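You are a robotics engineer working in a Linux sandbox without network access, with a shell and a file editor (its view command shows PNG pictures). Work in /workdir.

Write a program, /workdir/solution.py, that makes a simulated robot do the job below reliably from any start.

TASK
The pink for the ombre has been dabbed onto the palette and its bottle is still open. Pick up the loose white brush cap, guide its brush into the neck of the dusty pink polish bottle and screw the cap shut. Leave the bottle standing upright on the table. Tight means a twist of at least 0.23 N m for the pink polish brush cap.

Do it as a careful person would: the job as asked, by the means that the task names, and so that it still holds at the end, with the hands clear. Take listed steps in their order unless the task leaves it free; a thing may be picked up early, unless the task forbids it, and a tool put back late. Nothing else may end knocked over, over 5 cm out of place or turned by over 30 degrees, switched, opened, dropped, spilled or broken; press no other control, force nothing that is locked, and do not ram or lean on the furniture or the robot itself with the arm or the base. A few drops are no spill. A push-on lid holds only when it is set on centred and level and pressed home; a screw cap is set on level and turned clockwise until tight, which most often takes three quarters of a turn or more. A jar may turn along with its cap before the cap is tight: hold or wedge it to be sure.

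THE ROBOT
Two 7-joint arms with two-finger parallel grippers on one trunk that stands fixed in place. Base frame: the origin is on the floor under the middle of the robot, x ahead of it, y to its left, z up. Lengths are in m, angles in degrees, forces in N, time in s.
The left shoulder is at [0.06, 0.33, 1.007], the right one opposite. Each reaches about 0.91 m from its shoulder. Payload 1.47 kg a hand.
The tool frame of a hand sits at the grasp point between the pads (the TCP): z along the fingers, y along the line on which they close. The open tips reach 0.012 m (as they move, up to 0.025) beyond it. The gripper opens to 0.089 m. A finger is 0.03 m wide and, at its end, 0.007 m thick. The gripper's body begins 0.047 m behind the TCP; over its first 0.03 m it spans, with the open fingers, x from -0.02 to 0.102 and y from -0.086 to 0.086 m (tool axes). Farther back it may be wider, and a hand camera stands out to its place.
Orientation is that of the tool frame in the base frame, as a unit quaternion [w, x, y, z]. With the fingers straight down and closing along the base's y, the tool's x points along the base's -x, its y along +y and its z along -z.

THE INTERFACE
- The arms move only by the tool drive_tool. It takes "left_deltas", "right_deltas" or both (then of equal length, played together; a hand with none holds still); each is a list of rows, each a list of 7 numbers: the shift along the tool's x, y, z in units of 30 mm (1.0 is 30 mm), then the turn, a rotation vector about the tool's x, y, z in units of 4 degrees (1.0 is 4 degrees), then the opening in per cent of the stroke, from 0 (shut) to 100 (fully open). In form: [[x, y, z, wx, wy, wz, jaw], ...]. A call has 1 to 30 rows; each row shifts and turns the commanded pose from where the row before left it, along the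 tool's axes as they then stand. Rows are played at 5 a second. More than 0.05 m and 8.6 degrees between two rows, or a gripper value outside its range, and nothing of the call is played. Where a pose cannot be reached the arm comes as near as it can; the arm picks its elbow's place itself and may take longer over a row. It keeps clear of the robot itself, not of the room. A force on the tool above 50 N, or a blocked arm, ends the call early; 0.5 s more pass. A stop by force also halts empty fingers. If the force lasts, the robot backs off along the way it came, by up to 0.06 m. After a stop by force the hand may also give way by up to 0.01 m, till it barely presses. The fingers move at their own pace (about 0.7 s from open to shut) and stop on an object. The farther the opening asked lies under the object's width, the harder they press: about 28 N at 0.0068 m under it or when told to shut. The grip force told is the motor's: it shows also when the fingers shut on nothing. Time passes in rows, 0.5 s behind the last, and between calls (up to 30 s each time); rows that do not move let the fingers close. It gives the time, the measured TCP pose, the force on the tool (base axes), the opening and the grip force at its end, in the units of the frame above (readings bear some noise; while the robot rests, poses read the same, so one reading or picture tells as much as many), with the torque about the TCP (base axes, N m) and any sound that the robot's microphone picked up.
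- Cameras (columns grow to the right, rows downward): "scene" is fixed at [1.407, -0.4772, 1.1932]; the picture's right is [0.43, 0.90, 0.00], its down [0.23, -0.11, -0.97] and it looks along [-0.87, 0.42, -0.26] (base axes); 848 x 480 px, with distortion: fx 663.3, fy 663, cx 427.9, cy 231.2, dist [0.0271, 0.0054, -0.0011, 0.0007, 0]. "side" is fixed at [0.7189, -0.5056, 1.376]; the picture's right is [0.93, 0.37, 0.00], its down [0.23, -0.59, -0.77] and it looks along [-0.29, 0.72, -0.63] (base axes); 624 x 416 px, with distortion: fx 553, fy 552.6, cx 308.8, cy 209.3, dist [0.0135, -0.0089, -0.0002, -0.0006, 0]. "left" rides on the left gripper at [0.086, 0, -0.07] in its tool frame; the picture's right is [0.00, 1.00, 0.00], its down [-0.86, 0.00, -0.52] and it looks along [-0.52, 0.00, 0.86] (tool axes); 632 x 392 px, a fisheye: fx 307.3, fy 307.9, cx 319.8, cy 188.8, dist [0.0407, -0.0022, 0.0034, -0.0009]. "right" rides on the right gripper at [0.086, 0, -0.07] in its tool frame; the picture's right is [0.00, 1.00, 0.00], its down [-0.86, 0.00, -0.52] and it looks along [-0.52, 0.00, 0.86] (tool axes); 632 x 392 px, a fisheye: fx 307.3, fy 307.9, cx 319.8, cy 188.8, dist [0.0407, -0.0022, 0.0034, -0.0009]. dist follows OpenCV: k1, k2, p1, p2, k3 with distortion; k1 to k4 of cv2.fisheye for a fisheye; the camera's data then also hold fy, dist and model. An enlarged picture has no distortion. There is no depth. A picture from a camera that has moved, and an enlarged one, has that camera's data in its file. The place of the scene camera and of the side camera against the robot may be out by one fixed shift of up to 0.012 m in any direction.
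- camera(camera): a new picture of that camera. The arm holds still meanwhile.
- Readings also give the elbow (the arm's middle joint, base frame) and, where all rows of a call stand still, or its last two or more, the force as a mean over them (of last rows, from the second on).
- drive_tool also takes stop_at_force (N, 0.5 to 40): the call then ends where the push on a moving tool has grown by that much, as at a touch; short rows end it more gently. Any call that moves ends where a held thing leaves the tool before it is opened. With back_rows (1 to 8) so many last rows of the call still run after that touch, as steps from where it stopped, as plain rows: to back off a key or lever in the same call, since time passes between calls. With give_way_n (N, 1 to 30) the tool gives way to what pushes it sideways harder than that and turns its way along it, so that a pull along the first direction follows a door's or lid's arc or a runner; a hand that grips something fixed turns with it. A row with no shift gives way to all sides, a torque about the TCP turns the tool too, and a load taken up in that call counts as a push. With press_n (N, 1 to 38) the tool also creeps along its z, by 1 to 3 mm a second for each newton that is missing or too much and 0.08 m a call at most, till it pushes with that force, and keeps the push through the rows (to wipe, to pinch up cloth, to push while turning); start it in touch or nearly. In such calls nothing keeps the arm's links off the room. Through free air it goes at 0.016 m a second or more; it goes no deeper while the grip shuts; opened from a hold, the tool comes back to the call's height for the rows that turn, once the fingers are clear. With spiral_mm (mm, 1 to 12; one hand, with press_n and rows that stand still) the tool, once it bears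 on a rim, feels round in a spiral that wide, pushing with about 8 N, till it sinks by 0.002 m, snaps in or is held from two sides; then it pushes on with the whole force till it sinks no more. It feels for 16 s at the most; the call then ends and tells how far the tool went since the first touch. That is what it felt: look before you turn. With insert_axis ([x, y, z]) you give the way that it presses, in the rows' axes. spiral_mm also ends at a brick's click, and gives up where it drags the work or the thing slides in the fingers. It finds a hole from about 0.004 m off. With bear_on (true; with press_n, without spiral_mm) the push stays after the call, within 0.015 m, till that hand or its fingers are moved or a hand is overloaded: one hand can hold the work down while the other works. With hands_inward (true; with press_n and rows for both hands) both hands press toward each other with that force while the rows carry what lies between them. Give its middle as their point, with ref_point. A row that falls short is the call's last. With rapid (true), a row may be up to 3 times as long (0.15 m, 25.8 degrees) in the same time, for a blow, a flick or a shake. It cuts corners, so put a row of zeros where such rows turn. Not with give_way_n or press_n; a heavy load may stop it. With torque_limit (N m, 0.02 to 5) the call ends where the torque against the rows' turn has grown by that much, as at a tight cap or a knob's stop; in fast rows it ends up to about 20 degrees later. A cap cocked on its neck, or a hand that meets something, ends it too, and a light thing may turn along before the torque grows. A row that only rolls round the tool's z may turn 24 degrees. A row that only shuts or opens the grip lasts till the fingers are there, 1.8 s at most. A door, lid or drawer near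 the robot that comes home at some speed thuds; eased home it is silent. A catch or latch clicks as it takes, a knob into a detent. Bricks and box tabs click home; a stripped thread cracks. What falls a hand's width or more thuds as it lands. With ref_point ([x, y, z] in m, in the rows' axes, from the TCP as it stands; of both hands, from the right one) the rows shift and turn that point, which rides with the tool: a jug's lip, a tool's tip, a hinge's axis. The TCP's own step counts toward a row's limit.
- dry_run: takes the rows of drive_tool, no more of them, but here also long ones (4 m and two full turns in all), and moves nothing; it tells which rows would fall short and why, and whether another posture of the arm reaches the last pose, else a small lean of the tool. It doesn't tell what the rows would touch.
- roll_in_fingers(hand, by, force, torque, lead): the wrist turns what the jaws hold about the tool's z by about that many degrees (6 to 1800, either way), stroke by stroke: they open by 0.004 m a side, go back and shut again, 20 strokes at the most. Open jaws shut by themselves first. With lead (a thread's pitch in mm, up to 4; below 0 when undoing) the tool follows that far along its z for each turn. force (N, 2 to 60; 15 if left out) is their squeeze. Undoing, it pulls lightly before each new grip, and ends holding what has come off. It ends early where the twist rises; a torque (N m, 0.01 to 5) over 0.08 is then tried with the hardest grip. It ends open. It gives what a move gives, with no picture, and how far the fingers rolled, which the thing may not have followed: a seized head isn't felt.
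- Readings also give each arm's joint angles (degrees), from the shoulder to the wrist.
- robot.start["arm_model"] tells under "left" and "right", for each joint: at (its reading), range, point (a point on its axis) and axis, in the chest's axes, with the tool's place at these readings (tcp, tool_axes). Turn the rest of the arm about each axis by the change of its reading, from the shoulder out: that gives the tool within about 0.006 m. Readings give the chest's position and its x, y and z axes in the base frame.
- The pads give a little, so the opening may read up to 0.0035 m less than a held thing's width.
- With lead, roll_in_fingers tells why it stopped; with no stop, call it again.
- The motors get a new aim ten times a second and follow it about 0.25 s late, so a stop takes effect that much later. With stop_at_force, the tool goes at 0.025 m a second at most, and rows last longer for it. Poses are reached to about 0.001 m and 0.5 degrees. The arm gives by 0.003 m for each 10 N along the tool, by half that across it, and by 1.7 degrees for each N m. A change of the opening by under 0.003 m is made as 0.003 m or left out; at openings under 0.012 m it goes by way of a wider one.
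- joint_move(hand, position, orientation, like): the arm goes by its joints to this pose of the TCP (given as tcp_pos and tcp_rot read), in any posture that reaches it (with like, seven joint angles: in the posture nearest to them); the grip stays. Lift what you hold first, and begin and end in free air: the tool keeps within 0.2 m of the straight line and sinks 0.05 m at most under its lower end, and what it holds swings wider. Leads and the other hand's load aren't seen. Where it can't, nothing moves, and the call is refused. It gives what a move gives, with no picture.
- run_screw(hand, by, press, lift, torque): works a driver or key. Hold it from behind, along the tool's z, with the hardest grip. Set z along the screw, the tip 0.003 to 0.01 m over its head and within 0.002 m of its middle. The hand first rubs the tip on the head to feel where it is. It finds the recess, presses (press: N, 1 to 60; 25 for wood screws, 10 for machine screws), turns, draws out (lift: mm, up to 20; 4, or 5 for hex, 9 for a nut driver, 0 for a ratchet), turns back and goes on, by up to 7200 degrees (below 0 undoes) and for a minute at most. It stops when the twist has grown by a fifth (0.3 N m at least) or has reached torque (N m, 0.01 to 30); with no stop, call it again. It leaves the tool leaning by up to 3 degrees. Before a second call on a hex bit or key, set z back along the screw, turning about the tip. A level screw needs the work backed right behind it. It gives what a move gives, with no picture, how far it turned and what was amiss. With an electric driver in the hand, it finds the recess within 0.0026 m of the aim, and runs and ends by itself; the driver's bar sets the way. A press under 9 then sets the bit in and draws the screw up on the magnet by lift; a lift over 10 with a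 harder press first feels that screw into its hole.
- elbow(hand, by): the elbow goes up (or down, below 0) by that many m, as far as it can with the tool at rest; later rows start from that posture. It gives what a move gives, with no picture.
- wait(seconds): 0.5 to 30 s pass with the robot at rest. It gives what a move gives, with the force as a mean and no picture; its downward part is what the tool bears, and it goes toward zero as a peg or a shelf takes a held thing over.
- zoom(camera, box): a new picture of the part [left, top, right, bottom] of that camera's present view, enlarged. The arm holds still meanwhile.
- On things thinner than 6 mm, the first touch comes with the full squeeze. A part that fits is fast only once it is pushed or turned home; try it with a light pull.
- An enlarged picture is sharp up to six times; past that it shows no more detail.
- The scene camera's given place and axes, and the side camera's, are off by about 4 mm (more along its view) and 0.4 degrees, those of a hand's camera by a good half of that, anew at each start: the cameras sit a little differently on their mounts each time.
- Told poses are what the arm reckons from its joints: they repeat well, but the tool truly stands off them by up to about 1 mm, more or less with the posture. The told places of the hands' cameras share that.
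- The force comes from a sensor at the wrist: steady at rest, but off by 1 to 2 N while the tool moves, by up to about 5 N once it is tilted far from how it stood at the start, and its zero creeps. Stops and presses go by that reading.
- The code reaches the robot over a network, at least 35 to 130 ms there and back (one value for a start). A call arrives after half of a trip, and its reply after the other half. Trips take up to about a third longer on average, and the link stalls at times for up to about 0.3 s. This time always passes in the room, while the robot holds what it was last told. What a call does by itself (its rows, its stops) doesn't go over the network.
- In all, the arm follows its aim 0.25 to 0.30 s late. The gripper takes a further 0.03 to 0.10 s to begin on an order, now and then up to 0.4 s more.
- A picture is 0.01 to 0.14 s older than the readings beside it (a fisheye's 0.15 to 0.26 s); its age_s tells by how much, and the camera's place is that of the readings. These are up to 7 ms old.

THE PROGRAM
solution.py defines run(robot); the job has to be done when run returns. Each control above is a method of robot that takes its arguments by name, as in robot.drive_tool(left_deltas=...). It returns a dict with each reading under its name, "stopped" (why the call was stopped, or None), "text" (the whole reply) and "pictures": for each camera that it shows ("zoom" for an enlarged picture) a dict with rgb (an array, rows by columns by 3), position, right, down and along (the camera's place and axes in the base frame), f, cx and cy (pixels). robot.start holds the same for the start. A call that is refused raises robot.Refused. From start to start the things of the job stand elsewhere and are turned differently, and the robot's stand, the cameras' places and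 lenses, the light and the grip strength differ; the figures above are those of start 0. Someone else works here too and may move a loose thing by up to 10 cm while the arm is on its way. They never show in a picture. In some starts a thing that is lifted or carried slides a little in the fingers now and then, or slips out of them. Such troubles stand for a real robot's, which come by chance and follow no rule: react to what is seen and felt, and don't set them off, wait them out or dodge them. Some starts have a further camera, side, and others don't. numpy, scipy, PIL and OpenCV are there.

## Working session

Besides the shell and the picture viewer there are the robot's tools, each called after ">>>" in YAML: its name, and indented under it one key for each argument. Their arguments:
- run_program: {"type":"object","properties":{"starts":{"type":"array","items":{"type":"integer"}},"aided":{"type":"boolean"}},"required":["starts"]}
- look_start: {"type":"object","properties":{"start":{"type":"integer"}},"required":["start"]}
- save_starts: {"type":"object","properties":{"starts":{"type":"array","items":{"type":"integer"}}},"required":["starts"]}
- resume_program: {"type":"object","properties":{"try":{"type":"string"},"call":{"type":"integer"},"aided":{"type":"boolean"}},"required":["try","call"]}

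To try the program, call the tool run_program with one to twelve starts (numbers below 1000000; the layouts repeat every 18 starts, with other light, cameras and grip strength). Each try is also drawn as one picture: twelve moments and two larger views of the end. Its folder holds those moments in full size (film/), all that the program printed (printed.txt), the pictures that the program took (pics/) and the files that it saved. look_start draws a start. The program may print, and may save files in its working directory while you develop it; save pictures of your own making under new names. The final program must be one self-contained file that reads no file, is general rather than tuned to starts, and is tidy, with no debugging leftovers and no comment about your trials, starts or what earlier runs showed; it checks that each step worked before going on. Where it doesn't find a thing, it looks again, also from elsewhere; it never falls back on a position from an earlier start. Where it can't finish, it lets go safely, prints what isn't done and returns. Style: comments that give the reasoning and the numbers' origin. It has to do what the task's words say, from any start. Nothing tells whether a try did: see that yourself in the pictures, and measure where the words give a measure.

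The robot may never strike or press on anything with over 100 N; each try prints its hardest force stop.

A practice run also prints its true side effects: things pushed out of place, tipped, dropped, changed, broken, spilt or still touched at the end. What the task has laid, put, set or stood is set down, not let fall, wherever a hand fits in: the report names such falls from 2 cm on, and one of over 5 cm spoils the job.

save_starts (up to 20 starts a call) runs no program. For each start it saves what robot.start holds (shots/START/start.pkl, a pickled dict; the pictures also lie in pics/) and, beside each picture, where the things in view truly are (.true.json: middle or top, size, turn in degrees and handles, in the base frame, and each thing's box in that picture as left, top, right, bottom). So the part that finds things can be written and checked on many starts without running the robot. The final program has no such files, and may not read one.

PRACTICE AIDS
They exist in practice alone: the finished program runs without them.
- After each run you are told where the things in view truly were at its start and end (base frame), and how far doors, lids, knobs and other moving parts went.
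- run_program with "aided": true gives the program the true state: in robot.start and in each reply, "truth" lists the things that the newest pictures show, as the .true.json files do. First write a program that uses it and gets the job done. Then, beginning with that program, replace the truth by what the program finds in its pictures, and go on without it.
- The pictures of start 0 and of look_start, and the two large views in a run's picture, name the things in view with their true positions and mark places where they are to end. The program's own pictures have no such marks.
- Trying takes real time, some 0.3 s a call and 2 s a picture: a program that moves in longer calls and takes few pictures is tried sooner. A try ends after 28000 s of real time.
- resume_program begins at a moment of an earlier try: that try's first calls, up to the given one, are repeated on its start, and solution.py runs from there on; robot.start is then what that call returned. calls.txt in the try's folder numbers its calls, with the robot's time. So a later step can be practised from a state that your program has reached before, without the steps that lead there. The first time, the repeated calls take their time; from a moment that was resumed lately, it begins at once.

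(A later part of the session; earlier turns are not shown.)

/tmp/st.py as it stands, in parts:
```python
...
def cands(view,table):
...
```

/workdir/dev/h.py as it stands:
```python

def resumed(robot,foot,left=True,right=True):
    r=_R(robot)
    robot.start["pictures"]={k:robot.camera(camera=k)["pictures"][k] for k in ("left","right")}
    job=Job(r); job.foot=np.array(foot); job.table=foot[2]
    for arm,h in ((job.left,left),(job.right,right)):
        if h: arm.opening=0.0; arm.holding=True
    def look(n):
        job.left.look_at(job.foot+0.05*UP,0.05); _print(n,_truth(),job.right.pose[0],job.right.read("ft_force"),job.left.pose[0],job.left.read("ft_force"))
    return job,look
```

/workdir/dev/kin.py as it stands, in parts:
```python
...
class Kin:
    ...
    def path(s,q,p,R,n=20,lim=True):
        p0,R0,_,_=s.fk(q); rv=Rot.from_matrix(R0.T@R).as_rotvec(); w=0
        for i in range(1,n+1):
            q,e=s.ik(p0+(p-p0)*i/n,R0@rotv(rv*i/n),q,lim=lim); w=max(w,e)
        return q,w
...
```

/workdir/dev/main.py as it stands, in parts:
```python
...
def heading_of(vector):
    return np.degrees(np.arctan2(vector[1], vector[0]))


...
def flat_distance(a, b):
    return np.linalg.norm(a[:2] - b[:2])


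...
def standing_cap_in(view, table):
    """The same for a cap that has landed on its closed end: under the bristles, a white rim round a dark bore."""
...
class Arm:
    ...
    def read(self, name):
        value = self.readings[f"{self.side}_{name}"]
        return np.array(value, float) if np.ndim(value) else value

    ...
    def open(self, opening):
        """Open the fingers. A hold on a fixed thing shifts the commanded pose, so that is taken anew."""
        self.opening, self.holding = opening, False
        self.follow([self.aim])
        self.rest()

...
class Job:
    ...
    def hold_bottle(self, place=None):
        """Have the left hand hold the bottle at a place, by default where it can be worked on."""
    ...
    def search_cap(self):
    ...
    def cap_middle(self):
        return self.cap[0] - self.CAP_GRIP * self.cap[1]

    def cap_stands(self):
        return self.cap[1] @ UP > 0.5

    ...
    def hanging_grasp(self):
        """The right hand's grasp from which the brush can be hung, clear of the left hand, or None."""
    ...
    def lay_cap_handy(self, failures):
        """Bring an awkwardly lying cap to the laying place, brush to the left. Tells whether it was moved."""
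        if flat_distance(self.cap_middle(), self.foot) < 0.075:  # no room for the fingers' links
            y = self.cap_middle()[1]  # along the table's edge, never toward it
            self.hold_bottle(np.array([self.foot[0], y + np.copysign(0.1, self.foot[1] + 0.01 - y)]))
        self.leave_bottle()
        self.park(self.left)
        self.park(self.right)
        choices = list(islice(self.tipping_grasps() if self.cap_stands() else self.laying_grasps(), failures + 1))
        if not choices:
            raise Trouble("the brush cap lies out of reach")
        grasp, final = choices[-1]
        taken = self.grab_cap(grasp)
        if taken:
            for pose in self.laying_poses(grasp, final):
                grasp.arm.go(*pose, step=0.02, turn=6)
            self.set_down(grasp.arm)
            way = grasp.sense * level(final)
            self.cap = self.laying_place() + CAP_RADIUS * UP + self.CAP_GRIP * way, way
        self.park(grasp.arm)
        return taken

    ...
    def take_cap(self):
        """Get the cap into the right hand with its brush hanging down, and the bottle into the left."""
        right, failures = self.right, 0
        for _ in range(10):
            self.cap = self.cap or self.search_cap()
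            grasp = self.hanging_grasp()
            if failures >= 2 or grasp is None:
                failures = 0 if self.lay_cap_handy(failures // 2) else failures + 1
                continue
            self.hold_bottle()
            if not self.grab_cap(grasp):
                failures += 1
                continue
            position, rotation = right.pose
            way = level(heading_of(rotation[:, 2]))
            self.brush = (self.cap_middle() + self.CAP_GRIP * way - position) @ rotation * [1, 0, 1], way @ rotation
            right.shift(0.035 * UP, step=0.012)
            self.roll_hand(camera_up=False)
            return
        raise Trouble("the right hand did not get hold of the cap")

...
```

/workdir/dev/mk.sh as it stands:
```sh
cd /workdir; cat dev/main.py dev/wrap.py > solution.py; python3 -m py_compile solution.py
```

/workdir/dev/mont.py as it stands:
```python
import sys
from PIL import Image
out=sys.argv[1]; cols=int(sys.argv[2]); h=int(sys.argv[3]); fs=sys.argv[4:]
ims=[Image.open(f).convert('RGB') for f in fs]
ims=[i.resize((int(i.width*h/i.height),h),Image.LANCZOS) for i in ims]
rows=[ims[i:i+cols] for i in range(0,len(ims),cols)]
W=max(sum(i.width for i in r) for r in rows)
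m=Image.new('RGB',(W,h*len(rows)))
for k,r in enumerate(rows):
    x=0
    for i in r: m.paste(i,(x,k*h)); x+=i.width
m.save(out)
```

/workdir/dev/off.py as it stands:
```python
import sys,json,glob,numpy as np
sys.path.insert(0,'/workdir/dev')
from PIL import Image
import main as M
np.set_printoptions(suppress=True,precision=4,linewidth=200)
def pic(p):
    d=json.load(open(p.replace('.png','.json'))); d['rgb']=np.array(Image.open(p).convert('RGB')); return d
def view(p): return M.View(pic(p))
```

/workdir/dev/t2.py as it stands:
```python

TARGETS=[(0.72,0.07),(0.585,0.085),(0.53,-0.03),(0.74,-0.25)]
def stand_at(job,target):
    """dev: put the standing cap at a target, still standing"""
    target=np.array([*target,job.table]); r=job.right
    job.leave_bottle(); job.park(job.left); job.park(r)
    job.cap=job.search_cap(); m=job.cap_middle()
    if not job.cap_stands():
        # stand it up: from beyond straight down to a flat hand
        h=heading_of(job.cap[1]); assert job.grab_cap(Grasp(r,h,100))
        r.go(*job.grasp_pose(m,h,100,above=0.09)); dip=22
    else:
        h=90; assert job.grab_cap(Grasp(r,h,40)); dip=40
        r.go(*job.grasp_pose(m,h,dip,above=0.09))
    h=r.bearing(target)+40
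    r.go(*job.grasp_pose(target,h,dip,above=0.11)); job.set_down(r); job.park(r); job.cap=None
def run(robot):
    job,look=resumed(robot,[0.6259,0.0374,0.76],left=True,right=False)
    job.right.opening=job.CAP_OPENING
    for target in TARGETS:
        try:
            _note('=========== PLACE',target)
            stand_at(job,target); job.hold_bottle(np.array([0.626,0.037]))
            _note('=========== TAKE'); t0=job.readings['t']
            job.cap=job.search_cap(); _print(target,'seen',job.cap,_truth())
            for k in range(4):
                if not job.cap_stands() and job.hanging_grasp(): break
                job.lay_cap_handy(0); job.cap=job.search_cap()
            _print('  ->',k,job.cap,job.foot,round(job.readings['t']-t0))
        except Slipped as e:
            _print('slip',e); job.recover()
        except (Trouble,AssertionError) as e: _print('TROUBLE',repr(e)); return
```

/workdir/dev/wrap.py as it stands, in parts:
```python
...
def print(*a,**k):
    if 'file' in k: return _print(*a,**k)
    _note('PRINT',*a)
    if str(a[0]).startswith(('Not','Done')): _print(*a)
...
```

```bash
cd /workdir && grep -vE 'PRINT twist|dry_run|joint_move|park' runs/043_start129/dev.log | cut -c1-190 | sed -n '18,140p'
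```

```text
> grab_cap ('right', 90, 40, 1, 0, 0)
  #15 t=250.9 right n=11 p=[0.6513, -0.0984, 0.8794] F=[-0.2, -0.1, 0.2] w=0.0347 g=0.1 q=[  35   42  -38   92   79   78 -123]
  #16 zoom right bottle=[0.625, 0.039, 0.787] yaw -112.0 tilt 0 cap=[0.646, -0.093, 0.793] yaw 2.0 tilt 180
loose_cap_in -> (array([ 0.6496, -0.0932,  0.8275]), array([0., 0., 1.]))
  #17 t=252.3 right n=3 p=[0.6496, -0.1009, 0.8296] F=[0.0, 0.2, 0.5] w=0.0347 g=0.0 q=[  33   46  -35   92   82   76 -128]
  #18 zoom right bottle=[0.625, 0.039, 0.787] yaw -112.0 tilt 0 cap=[0.646, -0.093, 0.793] yaw 2.0 tilt 180
loose_cap_in -> (array([ 0.6488, -0.0926,  0.8275]), array([0., 0., 1.]))
  #19 t=253.3 right n=1 p=[0.6485, -0.1004, 0.8191] F=[-0.5, 0.1, 0.6] w=0.0347 g=0.1 q=[  33   46  -35   93   82   75 -129]
  #20 t=255.6 right n=8 p=[0.6488, -0.1006, 0.789] F=[-0.2, 0.1, 0.5] w=0.0347 g=0.0 q=[  32   50  -34   92   85   75 -131]
  #21 t=256.7 right n=1 p=[0.6488, -0.1007, 0.7889] F=[-0.3, 0.2, 0.6] w=0.0231 g=27.7 q=[  32   50  -34   92   85   75 -131]
  #22 t=257.8 right n=2 p=[0.6488, -0.1007, 0.7889] F=[-0.3, 0.2, 0.6] w=0.0231 g=28.0 q=[  32   50  -34   92   85   75 -131]
< grab_cap True foot [0.6259 0.0374 0.76  ]
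  #23 t=259.2 right n=4 p=[0.6504, -0.0988, 0.8794] F=[-0.2, 0.0, 0.6] w=0.0234 g=0.1 q=[  35   41  -38   92   79   78 -123]
  #24 t=259.9 right n=8 p=[0.653, -0.0938, 0.8794] F=[-0.3, -0.1, 0.4] w=0.0 g=22.4 q=[  35   41  -38   92   79   77 -122] stopped in row 1 (right hand): the held thing left the tool; the co
> recover
  #25 t=261.4 right n=4 p=[0.6521, -0.1547, 0.9311] F=[-0.3, 0.3, 0.5] w=0.036 g=0.0 q=[  30   36  -40   91   74   83 -121]
< recover None foot [0.6259 0.0374 0.76  ]
=========== PLACE (0.585, 0.085)
> leave_bottle
< leave_bottle None foot [0.6259 0.0374 0.76  ]
  #27 t=263.3 left n=1 p=[0.5598, 0.3208, 0.9701] F=[-0.5, 0.5, 0.0] w=0.036 g=0.0 q=[  14    0  -30  128   62   58 -114]
  #28 t=264.2 left n=1 p=[0.5602, 0.319, 0.9703] F=[-0.9, 0.9, 0.0] w=0.036 g=0.0 q=[  14    0  -30  128   62   57 -113]
  #29 t=265.7 right n=4 p=[0.5869, -0.174, 0.9703] F=[-0.3, 0.0, 0.4] w=0.036 g=0.0 q=[  36   20  -44  106   65   80 -122]
  #31 t=269.3 right n=1 p=[0.5594, -0.32, 0.9699] F=[-0.1, 0.1, 0.9] w=0.036 g=0.1 q=[  25   24  -52  104   60   95 -133]
  #32 t=270.2 right n=1 p=[0.5604, -0.3203, 0.9699] F=[-0.4, 0.4, 0.7] w=0.036 g=0.1 q=[  25   24  -52  104   60   96 -133]
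> search_cap
  #34 t=271.9 right n=1 p=[0.5604, -0.3202, 0.9697] F=[-0.2, 0.3, 0.9] w=0.036 g=0.1 q=[  25   24  -52  104   60   96 -133]
  #35 t=272.8 right n=1 p=[0.5593, -0.3198, 0.9704] F=[-0.3, 0.3, 0.7] w=0.036 g=0.1 q=[  25   24  -52  104   60   95 -133]
  #36 zoom right bottle=[0.625, 0.039, 0.787] yaw -112.0 tilt 0 cap=[0.651, -0.096, 0.793] yaw 4.0 tilt 180
loose_cap_in -> (array([ 0.6565, -0.0927,  0.8275]), array([0., 0., 1.]))
< search_cap (array([ 0.6565, -0.0927,  0.8275]), array([0., 0., 1.])) foot [0.6259 0.0374 0.76  ]
> grab_cap ('right', 90, 40, 1, 0, 0)
  #37 t=275.8 right n=11 p=[0.6568, -0.0997, 0.8799] F=[0.0, 0.3, 0.7] w=0.036 g=0.1 q=[  34   42  -38   90   79   78 -123]
  #38 zoom right bottle=[0.625, 0.039, 0.787] yaw -112.0 tilt 0 cap=[0.651, -0.096, 0.793] yaw 4.0 tilt 180
loose_cap_in -> (array([ 0.6541, -0.0951,  0.8275]), array([0., 0., 1.]))
  #39 t=277.4 right n=3 p=[0.654, -0.1025, 0.8295] F=[-0.3, 0.2, 0.6] w=0.036 g=0.0 q=[  33   47  -37   91   82   77 -128]
  #40 zoom right bottle=[0.625, 0.039, 0.787] yaw -112.0 tilt 0 cap=[0.651, -0.096, 0.793] yaw 4.0 tilt 180
loose_cap_in -> (array([ 0.6535, -0.0945,  0.8275]), array([0., 0., 1.]))
  #41 t=278.5 right n=1 p=[0.6537, -0.1022, 0.8203] F=[-0.5, -0.1, 0.2] w=0.036 g=0.1 q=[  33   48  -36   91   83   76 -128]
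  #42 t=280.7 right n=8 p=[0.6538, -0.102, 0.7901] F=[-0.5, 0.3, 0.5] w=0.036 g=0.1 q=[  32   51  -34   90   84   75 -130]
  #43 t=281.8 right n=1 p=[0.6538, -0.102, 0.7901] F=[-0.6, 0.3, 0.5] w=0.0234 g=27.2 q=[  32   51  -34   90   84   75 -130]
  #44 t=282.9 right n=2 p=[0.6538, -0.102, 0.7901] F=[-0.5, 0.4, 0.5] w=0.0234 g=28.0 q=[  32   51  -34   90   84   75 -130]
< grab_cap True foot [0.6259 0.0374 0.76  ]
  #45 t=284.4 right n=4 p=[0.6566, -0.0999, 0.8794] F=[-0.2, 0.3, 0.6] w=0.0234 g=28.0 q=[  34   42  -38   90   79   78 -123]
  #46 t=286.6 right n=8 p=[0.5837, 0.0765, 0.9001] F=[-0.4, 0.0, 0.4] w=0.0234 g=27.3 q=[  58   31  -34  104   89   48 -111]
> set_down right
  #47 t=292.8 right n=30 p=[0.5844, 0.0794, 0.799] F=[-0.1, 0.2, 0.3] w=0.0234 g=27.7 q=[  54   42  -29  102  101   48 -123] stopped in row 28 (right hand): the force on the tool changed by 
  #48 t=294.1 right n=5 p=[0.5849, 0.0792, 0.7983] F=[-0.5, 0.4, 1.1] w=0.0234 g=27.8 q=[  54   43  -29  102  101   48 -123] stopped in row 3 (right hand): the force on the tool changed by a
  #49 t=295.1 right n=1 p=[0.5848, 0.0788, 0.7979] F=[-0.3, 0.2, 0.3] w=0.0353 g=0.1 q=[  54   43  -29  102  101   48 -122]
  #50 t=296.0 right n=1 p=[0.5848, 0.0789, 0.7981] F=[-0.2, 0.2, 0.4] w=0.0357 g=0.0 q=[  54   43  -29  102  101   48 -122]
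  #51 t=297.5 right n=4 p=[0.5842, 0.0785, 0.8977] F=[-0.3, 0.2, 0.4] w=0.0353 g=0.1 q=[  57   31  -32  104   88   47 -110]
< set_down None foot [0.6259 0.0374 0.76  ]
  #52 t=299.3 right n=5 p=[0.505, 0.0175, 0.9697] F=[-0.1, 0.4, 0.2] w=0.0357 g=0.2 q=[  65    4  -37  125   74   40 -105]
  #54 t=303.7 right n=1 p=[0.5597, -0.3202, 0.9696] F=[-0.3, 0.5, 0.3] w=0.0357 g=0.2 q=[  25   24  -52  104   60   96 -133]
  #55 t=304.6 right n=1 p=[0.5596, -0.3202, 0.9704] F=[-0.1, 0.3, 0.6] w=0.0357 g=0.1 q=[  25   24  -52  104   60   95 -133]
> hold_bottle [0.626 0.037]
> take_bottle
  #57 t=306.3 right n=1 p=[0.5596, -0.3202, 0.9704] F=[0.0, 0.3, 0.7] w=0.0357 g=0.1 q=[  25   24  -52  104   60   96 -133]
  #58 t=307.2 right n=1 p=[0.5599, -0.32, 0.9697] F=[-0.2, 0.2, 0.4] w=0.0357 g=0.2 q=[  25   24  -52  104   60   96 -133]
  #59 t=309.7 left n=9 p=[0.5718, 0.1222, 0.9161] F=[-0.8, 0.5, -0.1] w=0.0598 g=0.0 q=[  26    8  -16  133  109   45 -138]
> see_bottle 0.13
  #60 zoom left bottle=[0.632, 0.037, 0.787] yaw -110.0 tilt 0 cap=[0.587, 0.086, 0.793] yaw -20.0 tilt 180
< see_bottle [0.6322 0.0334 0.76  ] foot [0.6259 0.0374 0.76  ]
  #61 t=311.6 left n=5 p=[0.6158, 0.0595, 0.8508] F=[-0.8, 0.8, -0.2] w=0.0598 g=0.1 q=[  28   26  -12  120  120   45 -144]
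> see_bottle 0.045
  #62 zoom left bottle=[0.632, 0.037, 0.787] yaw -110.0 tilt 0 cap=[0.587, 0.086, 0.793] yaw -20.0 tilt 180
< see_bottle [0.6329 0.034  0.76  ] foot [0.6322 0.0334 0.76  ]
> straddle [0.6329 0.034  0.76  ] 0.0
  #63 t=312.7 left n=1 p=[0.6272, 0.044, 0.846] F=[-1.1, 0.8, -0.3] w=0.0598 g=0.1 q=[  29   29  -11  116  121   44 -143]
  #64 t=314.9 left n=22 p=[0.627, 0.0432, 0.8232] F=[-0.7, 0.5, 0.3] w=0.0598 g=0.0 q=[  29   32  -11  116  124   46 -146] stopped in row 8 (left hand): the force on the tool changed by as m
< straddle False foot [0.6322 0.0334 0.76  ]
  #65 t=316.2 left n=3 p=[0.6268, 0.0439, 0.8922] F=[-1.0, 0.6, -0.1] w=0.0598 g=0.0 q=[  30   22  -11  117  116   41 -137]
  #66 t=317.7 left n=4 p=[0.5768, 0.1199, 0.9162] F=[-0.9, 0.8, -0.1] w=0.0598 g=0.1 q=[  25    9  -15  132  108   46 -137]
> see_bottle 0.13
  #67 zoom left bottle=[0.632, 0.037, 0.787] yaw -110.0 tilt 0 cap=[0.587, 0.086, 0.793] yaw -20.0 tilt 180
< see_bottle [0.6329 0.0337 0.76  ] foot [0.6322 0.0334 0.76  ]
  #68 t=319.3 left n=4 p=[0.6161, 0.0615, 0.8512] F=[-1.0, 0.6, 0.0] w=0.0598 g=0.1 q=[  27   26  -11  120  120   46 -144]
> see_bottle 0.045
  #69 zoom left bottle=[0.632, 0.037, 0.787] yaw -110.0 tilt 0 cap=[0.587, 0.086, 0.793] yaw -20.0 tilt 180
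< see_bottle [0.6325 0.0343 0.76  ] foot [0.6329 0.0337 0.76  ]
> straddle [0.6325 0.0343 0.76  ] 0.05
  #70 t=320.6 left n=2 p=[0.5993, 0.0873, 0.8465] F=[-0.7, 0.5, -0.3] w=0.0598 g=0.1 q=[  26   23  -12  125  119   48 -147]
  #71 t=325.0 left n=22 p=[0.5991, 0.0874, 0.7823] F=[-1.0, 0.8, 0.3] w=0.0598 g=0.6 q=[  24   33  -12  123  125   53 -154] stopped in row 19 (left hand): the force on the tool changed by as
  #72 t=325.9 left n=1 p=[0.5991, 0.0874, 0.7867] F=[-1.1, 0.7, 0.0] w=0.0598 g=0.1 q=[  24   32  -12  123  124   53 -152]
  #73 t=329.0 left n=13 p=[0.6217, 0.0533, 0.7882] F=[-1.7, 1.6, 2.5] w=0.0598 g=0.0 q=[  26   36  -10  116  126   49 -150] stopped in row 12 (left hand): the force on the tool changed by as
< straddle False foot [0.6325 0.0343 0.76  ]
  #74 t=330.4 left n=3 p=[0.6203, 0.0529, 0.8562] F=[-1.0, 0.8, -0.3] w=0.0598 g=0.0 q=[  27   26  -10  119  120   44 -143]
  #75 t=332.7 left n=4 p=[0.5768, 0.1189, 0.9156] F=[-1.1, 0.8, -0.4] w=0.0598 g=0.1 q=[  24    9  -14  132  109   46 -138]
> see_bottle 0.13
  #76 zoom left bottle=[0.632, 0.037, 0.787] yaw -110.0 tilt 0 cap=[0.588, 0.086, 0.793] yaw -23.0 tilt 180
< see_bottle [0.6326 0.0333 0.76  ] foot [0.6325 0.0343 0.76  ]
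  #77 t=335.1 left n=4 p=[0.6141, 0.0601, 0.8504] F=[-1.0, 0.6, 0.1] w=0.0598 g=0.0 q=[  26   26  -10  120  120   46 -145]
> see_bottle 0.045
  #78 zoom left bottle=[0.632, 0.037, 0.787] yaw -110.0 tilt 0 cap=[0.588, 0.086, 0.793] yaw -23.0 tilt 180
< see_bottle [0.6329 0.0344 0.76  ] foot [0.6326 0.0333 0.76  ]
> straddle [0.6329 0.0344 0.76  ] 0.0
  #79 t=336.1 left n=1 p=[0.6249, 0.0444, 0.8458] F=[-0.5, 0.5, 0.2] w=0.0598 g=0.1 q=[  27   28  -10  117  121   45 -144]
  #80 t=338.4 left n=22 p=[0.6255, 0.0445, 0.8241] F=[-0.8, 0.6, 0.1] w=0.0598 g=0.1 q=[  27   32   -9  116  123   46 -146] stopped in row 8 (left hand): the force on the tool changed by as 
< straddle False foot [0.6326 0.0333 0.76  ]
  #81 t=339.7 left n=3 p=[0.6248, 0.044, 0.8938] F=[-1.0, 0.4, 0.1] w=0.0598 g=0.1 q=[  28   22   -9  118  116   42 -138]
  #82 t=341.2 left n=4 p=[0.5769, 0.1183, 0.9169] F=[-0.6, 0.6, -0.1] w=0.0598 g=0.1 q=[  23    9  -13  132  109   45 -138]
> see_bottle 0.13
  #83 zoom left bottle=[0.632, 0.037, 0.787] yaw -110.0 tilt 0 cap=[0.588, 0.086, 0.793] yaw -23.0 tilt 180
< see_bottle [0.6333 0.0326 0.76  ] foot [0.6326 0.0333 0.76  ]
  #84 t=342.8 left n=4 p=[0.6158, 0.0589, 0.8517] F=[-1.2, 0.5, -0.4] w=0.0598 g=0.0 q=[  26   26   -9  120  120   45 -144]
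> see_bottle 0.045
  #85 zoom left bottle=[0.632, 0.037, 0.787] yaw -110.0 tilt 0 cap=[0.588, 0.086, 0.793] yaw -23.0 tilt 180
< see_bottle [0.6341 0.0339 0.76  ] foot [0.6333 0.0326 0.76  ]
> straddle [0.6341 0.0339 0.76  ] 0.05
  #86 t=344.2 left n=2 p=[0.6002, 0.0864, 0.8465] F=[-1.2, 0.5, -0.4] w=0.0598 g=0.0 q=[  24   23  -11  125  119   48 -146]
  #87 t=348.7 left n=22 p=[0.6007, 0.0868, 0.7825] F=[-1.3, 0.7, 0.7] w=0.0598 g=0.0 q=[  23   33  -10  122  124   52 -154] stopped in row 19 (left hand): the force on the tool changed by as
  #88 t=349.5 left n=1 p=[0.5999, 0.0859, 0.7868] F=[-0.8, 0.6, -0.2] w=0.0598 g=0.1 q=[  23   32  -10  122  124   52 -153]
  #89 t=352.5 left n=13 p=[0.6211, 0.0544, 0.7873] F=[-1.2, 1.0, 0.8] w=0.0598 g=0.1 q=[  25   36   -9  116  125   49 -151] stopped in row 12 (left hand): the force on the tool changed by as
< straddle False foot [0.6341 0.0339 0.7601]
  #90 t=353.8 left n=3 p=[0.6196, 0.0547, 0.8554] F=[-1.2, 0.5, -0.2] w=0.0598 g=0.1 q=[  26   26   -9  119  120   44 -144]
  #91 t=355.3 left n=4 p=[0.5776, 0.1196, 0.9149] F=[-1.2, 0.7, -0.2] w=0.0598 g=0.0 q=[  22    9  -12  132  109   45 -138]
> see_bottle 0.13
  #92 zoom left bottle=[0.632, 0.037, 0.787] yaw -110.0 tilt 0 cap=[0.589, 0.085, 0.793] yaw -26.0 tilt 180
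< see_bottle [0.6336 0.0329 0.7601] foot [0.6341 0.0339 0.7601]
  #93 t=356.9 left n=4 p=[0.6154, 0.0597, 0.8503] F=[-1.1, 0.5, 0.1] w=0.0598 g=0.1 q=[  25   26   -9  120  120   45 -145]
> see_bottle 0.045
  #94 zoom left bottle=[0.632, 0.037, 0.787] yaw -110.0 tilt 0 cap=[0.589, 0.085, 0.793] yaw -26.0 tilt 180
< see_bottle [0.6327 0.0339 0.7601] foot [0.6336 0.0329 0.7601]
```

View /workdir/runs/043_start129/film.png

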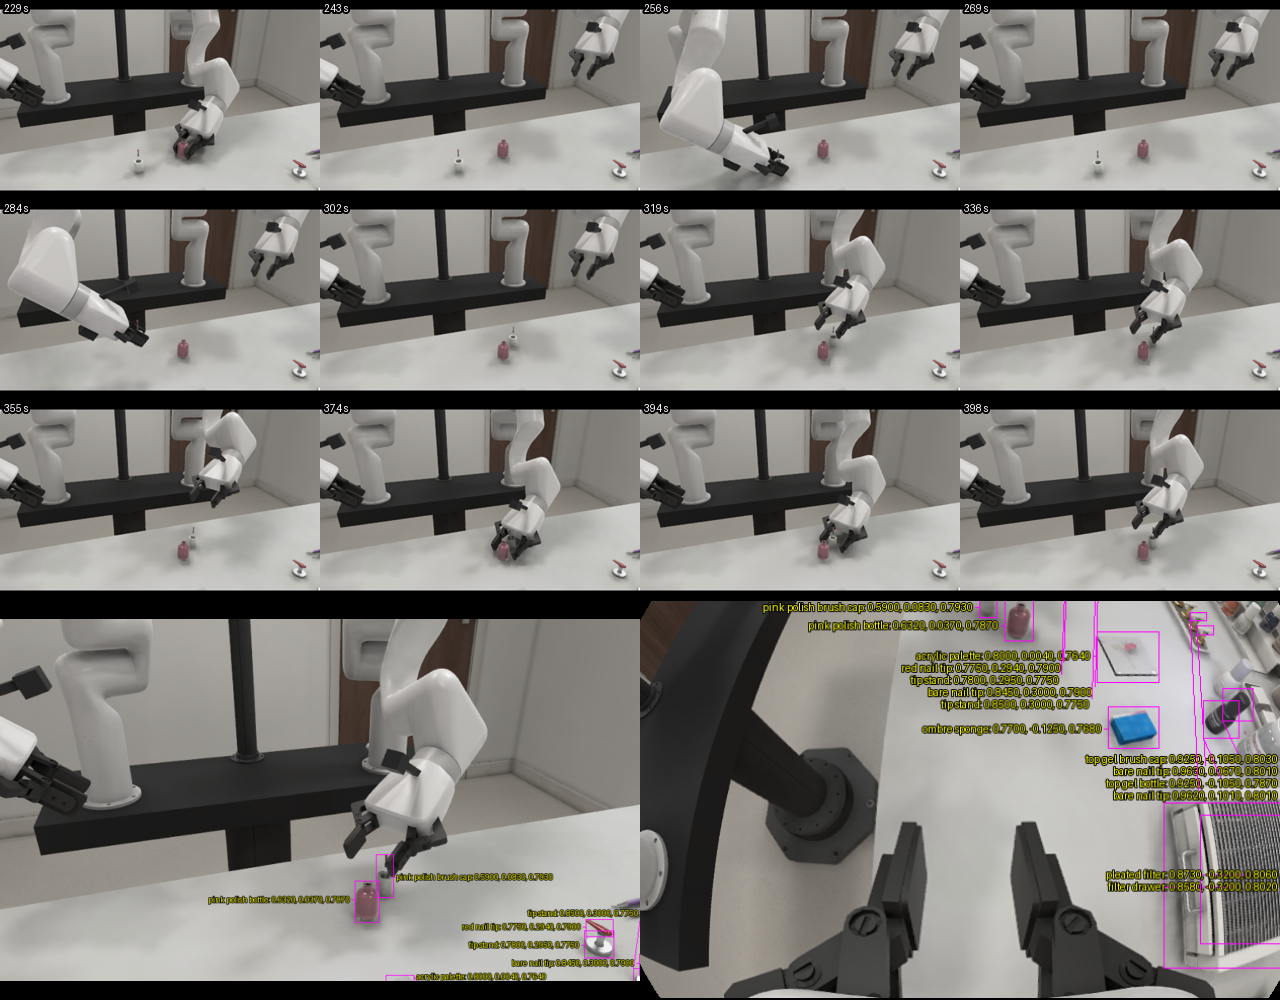

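```bash
cd /workdir && python3 - <<'E'
s=open('dev/main.py').read()
def rep(a,b):
    global s
    assert s.count(a)==1,(s.count(a),a)
    s=s.replace(a,b)
rep('''        self.hold_bottle()
        if self.right.camera_down and''','''        if self.left.holding:  # if not, the cap may have fallen where that hand has to go
            self.hold_bottle()
        if self.right.camera_down and''')
rep('''        if flat_distance(self.cap_middle(), self.foot) < 0.075:  # no room for the fingers' links
''','''        room = 0.045 if self.cap_stands() else 0.075  # for the fingers' tips, or for their links
        if flat_distance(self.cap_middle(), self.foot) < room:
''')
open('dev/main.py','w').write(s)
t=open('dev/t2.py').read()
t=t.replace("; job.hold_bottle(np.array([0.626,0.037]))","")
t=t.replace("TARGETS=[(0.72,0.07),(0.585,0.085),(0.53,-0.03),(0.74,-0.25)]","TARGETS=[(0.57,0.095),(0.72,0.08),(0.53,-0.03),(0.72,-0.25)]")
t=t.replace('''    for target in TARGETS:
        try:''','''    todo=list(TARGETS); n=0
    while todo and n<8:
        target=todo[0]; n+=1
        try:''').replace("round(job.readings['t']-t0))","round(job.readings['t']-t0)); todo.pop(0)")
t=t.replace("""        h=heading_of(job.cap[1]); assert""","""        while not job.hanging_grasp():
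            job.lay_cap_handy(0); job.cap=job.search_cap(); m=job.cap_middle()
        h=heading_of(job.cap[1]); assert""")
open('dev/t2.py','w').write(t)
E
cat dev/main.py dev/wrap.py dev/h.py dev/t2.py > solution.py; python3 -m py_compile solution.py
```

```text
(no output)
```

>>> resume_program:
  try: "041_start129"
  call: 171
  aided: true

```text
start 129: the program ran to its end; ended at 428 s after 209 calls; force stops 0; side effects: none; picture: runs/044_start129/film.png
truly, at the start (base frame, m): pink polish bottle middle [0.695, 0.074, 0.787], turned -100.0 degrees; red nail tip middle [0.775, 0.294, 0.79], turned -170.0 degrees; tip stand middle [0.78, 0.295, 0.775], turned -170.0 degrees; dotting tool middle [0.723, 0.44, 0.764], turned 179.0 degrees; liner brush middle [0.74, 0.445, 0.764], turned -178.0 degrees; bare nail tip middle [0.845, 0.3, 0.79], turned 175.0 degrees; tip stand middle [0.85, 0.3, 0.775], turned 175.0 degrees; acrylic palette middle [0.8, 0.004, 0.764], turned -82.0 degrees
truly, at the end (base frame, m): pink polish bottle middle [0.628, 0.035, 0.787], turned -115.0 degrees; pink polish brush cap middle [0.572, 0.098, 0.793], turned -11.0 degrees; acrylic palette middle [0.8, 0.004, 0.764], turned -82.0 degrees; red nail tip middle [0.775, 0.294, 0.79], turned -170.0 degrees; dotting tool middle [0.723, 0.44, 0.764], turned 179.0 degrees; tip stand middle [0.78, 0.295, 0.775], turned -170.0 degrees; liner brush middle [0.74, 0.445, 0.764], turned -178.0 degrees; ombre sponge middle [0.77, -0.125, 0.768]; bare nail tip middle [0.845, 0.3, 0.79], turned 175.0 degrees; tip stand middle [0.85, 0.3, 0.775], turned 175.0 degrees; bare nail tip middle [0.962, 0.101, 0.801], turned -177.0 degrees; bare nail tip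 middle [0.963, 0.067, 0.801], turned 175.0 degrees; bare nail tip middle [0.962, 0.135, 0.801], turned -179.0 degrees; long timer button middle [0.94, 0.41, 0.865], slid to -0.0 (shut 0.0, open 0.003); top gel brush cap middle [0.925, -0.105, 0.803], turned -82.0 degrees; bare nail tip middle [0.963, 0.169, 0.801], turned 178.0 degrees
truly, parts that move: filter drawer slides from 0 (shut) to 132 (open) mm: -0 at the start, -0 to -0 on the way, -0 at the end; collector fan turns from 0 (shut) to 360 (open) degrees: 0 at the start, 0 to 0 on the way, 0 at the end; pump dish slides from 0 (shut) to 6 (open) mm: -0 at the start, -0 to -0 on the way, -0 at the end; long timer button slides from 0 (shut) to 3 (open) mm: -0 at the start, -0 to -0 on the way, -0 at the end; medium timer button slides from 0 (shut) to 3 (open) mm: -0 at the start, -0 to -0 on the way, -0 at the end; short timer button slides from 0 (shut) to 3 (open) mm: -0 at the start, -0 to -0 on the way, -0 at the end
slip the right hand lost what it held
(0.57, 0.095) seen (array([0.5718, 0.0975, 0.8275]), array([0., 0., 1.])) bottle=[0.628, 0.035, 0.787] yaw -115.0 tilt 0 cap=[0.572, 0.098, 0.793] yaw -11.0 tilt 180
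  -> 3 (array([0.5718, 0.0975, 0.8275]), array([0., 0., 1.])) [0.6259 0.0374 0.76  ] 108
TROUBLE AssertionError()
```

```bash
cd /workdir && sed -n '/=== TAKE/,$p' runs/044_start129/dev.log | grep -vE 'PRINT twist|joint_move|park|cap_in -> None|zoom' | cut -c1-250 | sed -n '1,60p'
```

```text
=========== TAKE
> search_cap
  #56 t=304.1 right n=1 p=[0.5598, -0.3203, 0.9702] F=[0.0, 0.2, 0.2] w=0.0353 g=0.1 q=[  25   24  -52  104   60   95 -133]
  #57 t=305.0 right n=1 p=[0.5598, -0.3203, 0.9702] F=[-0.1, 0.2, 0.3] w=0.0353 g=0.1 q=[  25   24  -52  104   60   95 -133]
loose_cap_in -> (array([0.5718, 0.0975, 0.8275]), array([0., 0., 1.]))
< search_cap (array([0.5718, 0.0975, 0.8275]), array([0., 0., 1.])) foot [0.6259 0.0374 0.76  ]
> lay_cap_handy 0
> leave_bottle
< leave_bottle None foot [0.6259 0.0374 0.76  ]
  #69 t=308.4 left n=1 p=[0.5599, 0.32, 0.97] F=[-0.6, 0.4, 0.0] w=0.036 g=0.0 q=[  14    0  -30  128   62   57 -114]
  #70 t=309.3 left n=1 p=[0.5599, 0.32, 0.97] F=[-0.7, 0.4, 0.0] w=0.036 g=0.1 q=[  14    0  -30  128   62   57 -114]
  #72 t=311.1 right n=1 p=[0.5598, -0.3203, 0.9702] F=[-0.1, 0.3, 0.3] w=0.0353 g=0.0 q=[  25   24  -52  104   60   95 -133]
  #73 t=311.9 right n=1 p=[0.5598, -0.3203, 0.9702] F=[-0.1, 0.2, 0.2] w=0.0353 g=0.1 q=[  25   24  -52  104   60   95 -133]
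  #73 dry_run 'every row is in reach'
> grab_cap ('right', np.float64(-48.03999585887511), 40, 1, 0, 0)
  #74 t=317.3 right n=20 p=[0.5667, 0.1042, 0.8805] F=[-0.3, -0.6, -0.1] w=0.0353 g=0.1 q=[ 88  88 -90  58  38  82  82]
loose_cap_in -> (array([0.5712, 0.0962, 0.8275]), array([0., 0., 1.]))
  #76 t=318.7 right n=3 p=[0.5669, 0.1024, 0.8301] F=[0.0, -0.4, -0.5] w=0.0353 g=0.1 q=[ 88  92 -89  59  42  79  84]
  #78 t=320.1 right n=3 p=[0.5667, 0.1025, 0.8903] F=[0.0, -0.6, -0.1] w=0.0353 g=0.1 q=[ 88  87 -90  58  38  82  81]
< grab_cap False foot [0.6259 0.0374 0.76  ]
  #79 t=322.1 right n=6 p=[0.4899, 0.0373, 0.9703] F=[0.0, -0.7, -0.3] w=0.0353 g=0.0 q=[111  83 -98  91  37  78  69]
  #81 t=327.8 right n=1 p=[0.5607, -0.3203, 0.9697] F=[-0.4, 0.2, 0.5] w=0.0353 g=0.0 q=[  26   25  -54  104   61   96 -134]
  #82 t=328.7 right n=1 p=[0.5596, -0.3201, 0.9697] F=[-0.3, 0.2, 0.3] w=0.0353 g=0.1 q=[  26   25  -54  104   61   96 -134]
< lay_cap_handy False foot [0.6259 0.0374 0.76  ]
> search_cap
  #84 t=330.4 right n=1 p=[0.5596, -0.32, 0.9696] F=[-0.3, 0.2, 0.3] w=0.0353 g=0.1 q=[  26   25  -54  104   61   96 -134]
  #85 t=331.3 right n=1 p=[0.5607, -0.3201, 0.9706] F=[-0.3, 0.1, 0.5] w=0.0353 g=0.0 q=[  26   25  -54  103   61   96 -133]
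loose_cap_in -> (array([0.5718, 0.0971, 0.8275]), array([0., 0., 1.]))
< search_cap (array([0.5718, 0.0971, 0.8275]), array([0., 0., 1.])) foot [0.6259 0.0374 0.76  ]
> lay_cap_handy 0
> leave_bottle
< leave_bottle None foot [0.6259 0.0374 0.76  ]
  #97 t=334.8 left n=1 p=[0.5599, 0.32, 0.97] F=[-0.9, 0.0, 0.1] w=0.036 g=0.1 q=[  14    0  -30  128   62   57 -114]
  #98 t=335.6 left n=1 p=[0.5599, 0.32, 0.97] F=[-0.9, 0.1, 0.2] w=0.036 g=0.0 q=[  14    0  -30  128   62   57 -114]
  #100 t=337.4 right n=1 p=[0.5598, -0.32, 0.9697] F=[-0.3, 0.0, 0.8] w=0.0353 g=0.0 q=[  26   25  -54  104   61   96 -134]
  #101 t=338.3 right n=1 p=[0.5607, -0.3202, 0.9707] F=[-0.3, 0.3, 0.7] w=0.0353 g=0.1 q=[  26   25  -54  103   61   96 -133]
  #101 dry_run 'every row is in reach'
> grab_cap ('right', np.float64(-47.858657274288575), 40, 1, 0, 0)
  #102 t=343.6 right n=20 p=[0.5676, 0.1021, 0.8791] F=[-0.1, 0.0, -0.2] w=0.0353 g=0.1 q=[ 88  88 -90  58  39  81  81]
loose_cap_in -> (array([0.5702, 0.0983, 0.8275]), array([0., 0., 1.]))
  #104 t=345.0 right n=3 p=[0.5659, 0.1035, 0.8294] F=[-0.1, -0.5, -0.3] w=0.0353 g=0.1 q=[ 89  92 -89  59  42  79  83]
  #106 t=346.6 right n=3 p=[0.5658, 0.1043, 0.8896] F=[-0.1, -0.3, -0.2] w=0.0353 g=0.2 q=[ 88  87 -90  58  38  82  81]
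< grab_cap False foot [0.6259 0.0374 0.76  ]
  #107 t=348.4 right n=6 p=[0.4893, 0.0387, 0.9695] F=[0.0, -0.7, 0.0] w=0.0353 g=0.0 q=[111  83 -98  90  37  78  69]
  #109 t=354.1 right n=1 p=[0.5601, -0.3202, 0.9702] F=[-0.5, 0.1, 0.5] w=0.0353 g=0.0 q=[  26   24  -53  104   61   96 -133]
  #110 t=355.0 right n=1 p=[0.5601, -0.3202, 0.9702] F=[-0.5, 0.0, 0.5] w=0.0353 g=0.1 q=[  26   24  -53  104   61   96 -133]
< lay_cap_handy False foot [0.6259 0.0374 0.76  ]
> search_cap
  #112 t=356.7 right n=1 p=[0.5601, -0.3202, 0.9702] F=[-0.5, 0.0, 0.5] w=0.0353 g=0.0 q=[  26   24  -53  104   61   96 -133]
  #113 t=357.6 right n=1 p=[0.5601, -0.3202, 0.9702] F=[-0.5, 0.2, 0.4] w=0.0353 g=0.0 q=[  26   24  -53  104   61   96 -133]
loose_cap_in -> (array([0.5718, 0.0973, 0.8275]), array([0., 0., 1.]))
< search_cap (array([0.5718, 0.0973, 0.8275]), array([0., 0., 1.])) foot [0.6259 0.0374 0.76  ]
> lay_cap_handy 0
> leave_bottle
< leave_bottle None foot [0.6259 0.0374 0.76  ]
  #125 t=361.1 left n=1 p=[0.5602, 0.32, 0.97] F=[-1.2, 0.3, 0.2] w=0.036 g=0.0 q=[  14    0  -30  128   62   57 -114]
  #126 t=361.9 left n=1 p=[0.5602, 0.32, 0.97] F=[-1.1, 0.4, -0.1] w=0.036 g=0.1 q=[  14    0  -30  128   62   57 -114]
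  #128 t=363.7 right n=1 p=[0.5601, -0.3202, 0.9702] F=[-0.4, 0.1, 0.5] w=0.0353 g=0.1 q=[  26   24  -53  104   61   96 -133]
  #129 t=364.6 right n=1 p=[0.5601, -0.3202, 0.9702] F=[-0.5, 0.1, 0.4] w=0.0353 g=0.0 q=[  26   24  -53  104   61   96 -133]
  #129 dry_run 'every row is in reach'
```

View /workdir/runs/044_start129/film.png

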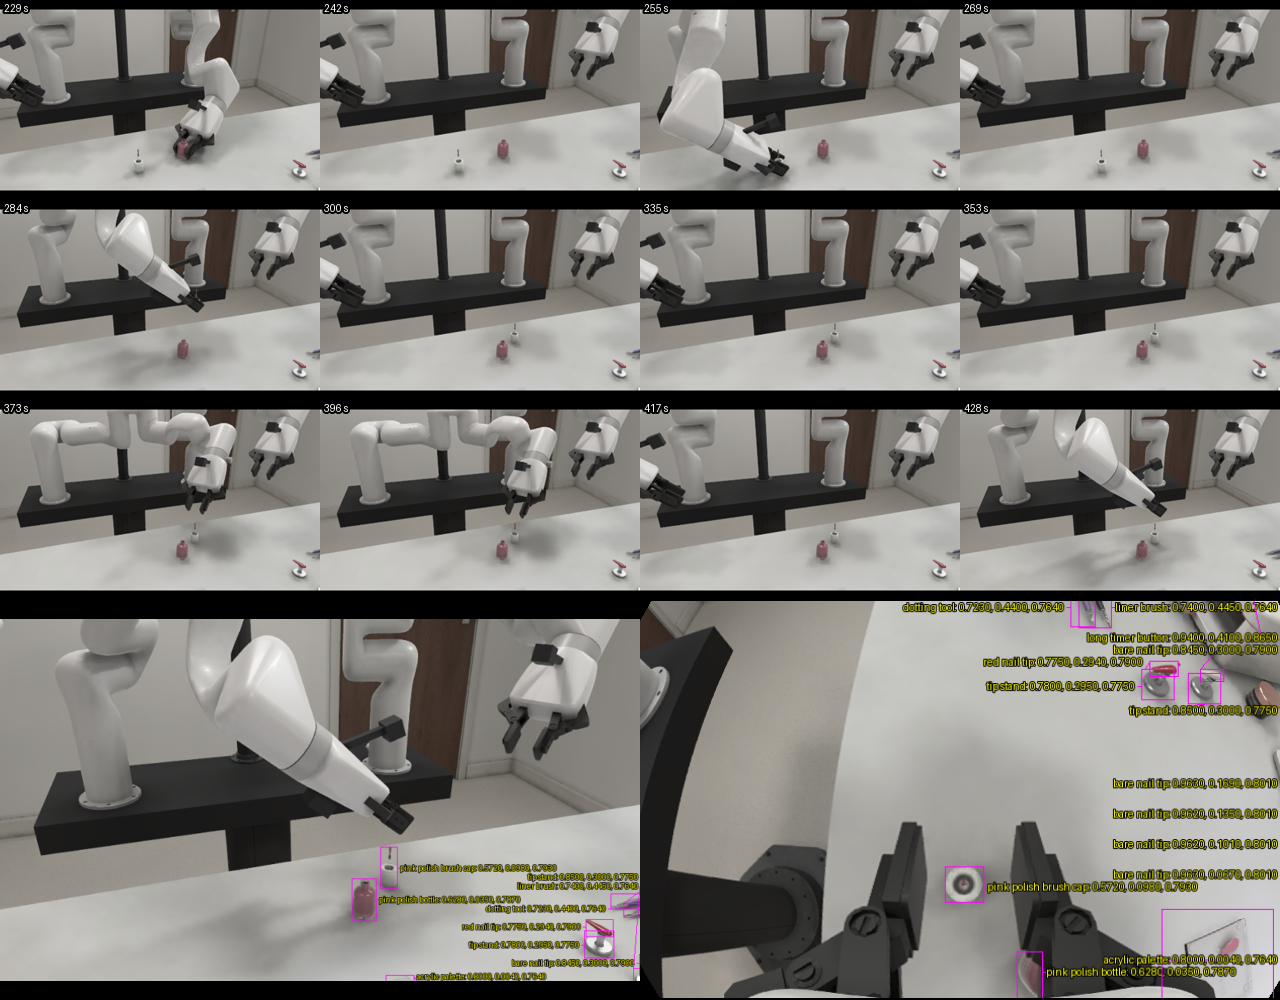

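```bash
cd /workdir && cat > /tmp/st3.py <<'E'
import sys; sys.path.insert(0,'/workdir/dev')
from off import *
from main import *
sys.path.insert(0,'/tmp')
from st import cands
out=[]
for p in sorted(glob.glob('/workdir/runs/044_start129/pics/*_zoom.png')):
    v=view(p)
    if flat_distance(v.position,np.array([0.572,0.098]))<0.04:
        out.append(p); print(p[-12:],v.position,standing_cap_in(v,0.76),[ (c[0],np.round(c[1:],3)) for c in cands(v,0.76)])
import os; os.system('python3 /workdir/dev/mont.py /tmp/m.png 3 500 '+' '.join(out[:2]+out[-1:]))
E
python3 /tmp/st3.py
```

```text
288_zoom.png [0.5676 0.1021 0.9901] (array([0.5712, 0.0962, 0.8275]), array([0., 0., 1.])) [(array([0.5712, 0.0962, 0.8207]), array([0.002, 0.901, 0.968, 0.39 , 0.42 , 0.005]))]
290_zoom.png [0.5673 0.1016 0.9401] None [(array([0.5708, 0.0962, 0.8207]), array([0.002, 0.643, 0.691, 0.296, 0.332, 0.005]))]
318_zoom.png [0.569  0.1019 0.9885] (array([0.5702, 0.0983, 0.8275]), array([0., 0., 1.])) [(array([0.5702, 0.0983, 0.8207]), array([0.002, 0.895, 0.947, 0.365, 0.408, 0.005]))]
320_zoom.png [0.5671 0.1028 0.9392] None [(array([0.5713, 0.0963, 0.8207]), array([0.002, 0.676, 0.716, 0.316, 0.359, 0.005]))]
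348_zoom.png [0.5674 0.1022 0.9907] (array([0.571 , 0.0972, 0.8275]), array([0., 0., 1.])) [(array([0.571 , 0.0972, 0.8207]), array([0.002, 0.898, 0.956, 0.388, 0.428, 0.005]))]
350_zoom.png [0.5665 0.1027 0.9403] None [(array([0.5714, 0.0961, 0.8207]), array([0.002, 0.653, 0.731, 0.316, 0.362, 0.005]))]
379_zoom.png [0.5702 0.1017 0.989 ] (array([0.5708, 0.0965, 0.8275]), array([0., 0., 1.])) [(array([0.5708, 0.0965, 0.8207]), array([0.002, 0.908, 0.972, 0.379, 0.417, 0.005]))]
381_zoom.png [0.5688 0.1014 0.9389] None [(array([0.5707, 0.0962, 0.8207]), array([0.002, 0.628, 0.692, 0.269, 0.322, 0.004]))]
421_zoom.png [0.5717 0.091  0.9877] (array([0.5754, 0.0981, 0.8275]), array([0., 0., 1.])) [(array([0.5754, 0.0981, 0.8207]), array([0.002, 0.99 , 1.075, 0.426, 0.484, 0.004]))]
423_zoom.png [0.5751 0.091  0.9382] None [(array([0.575 , 0.0981, 0.8207]), array([0.002, 0.667, 0.769, 0.265, 0.275, 0.004]))]
```

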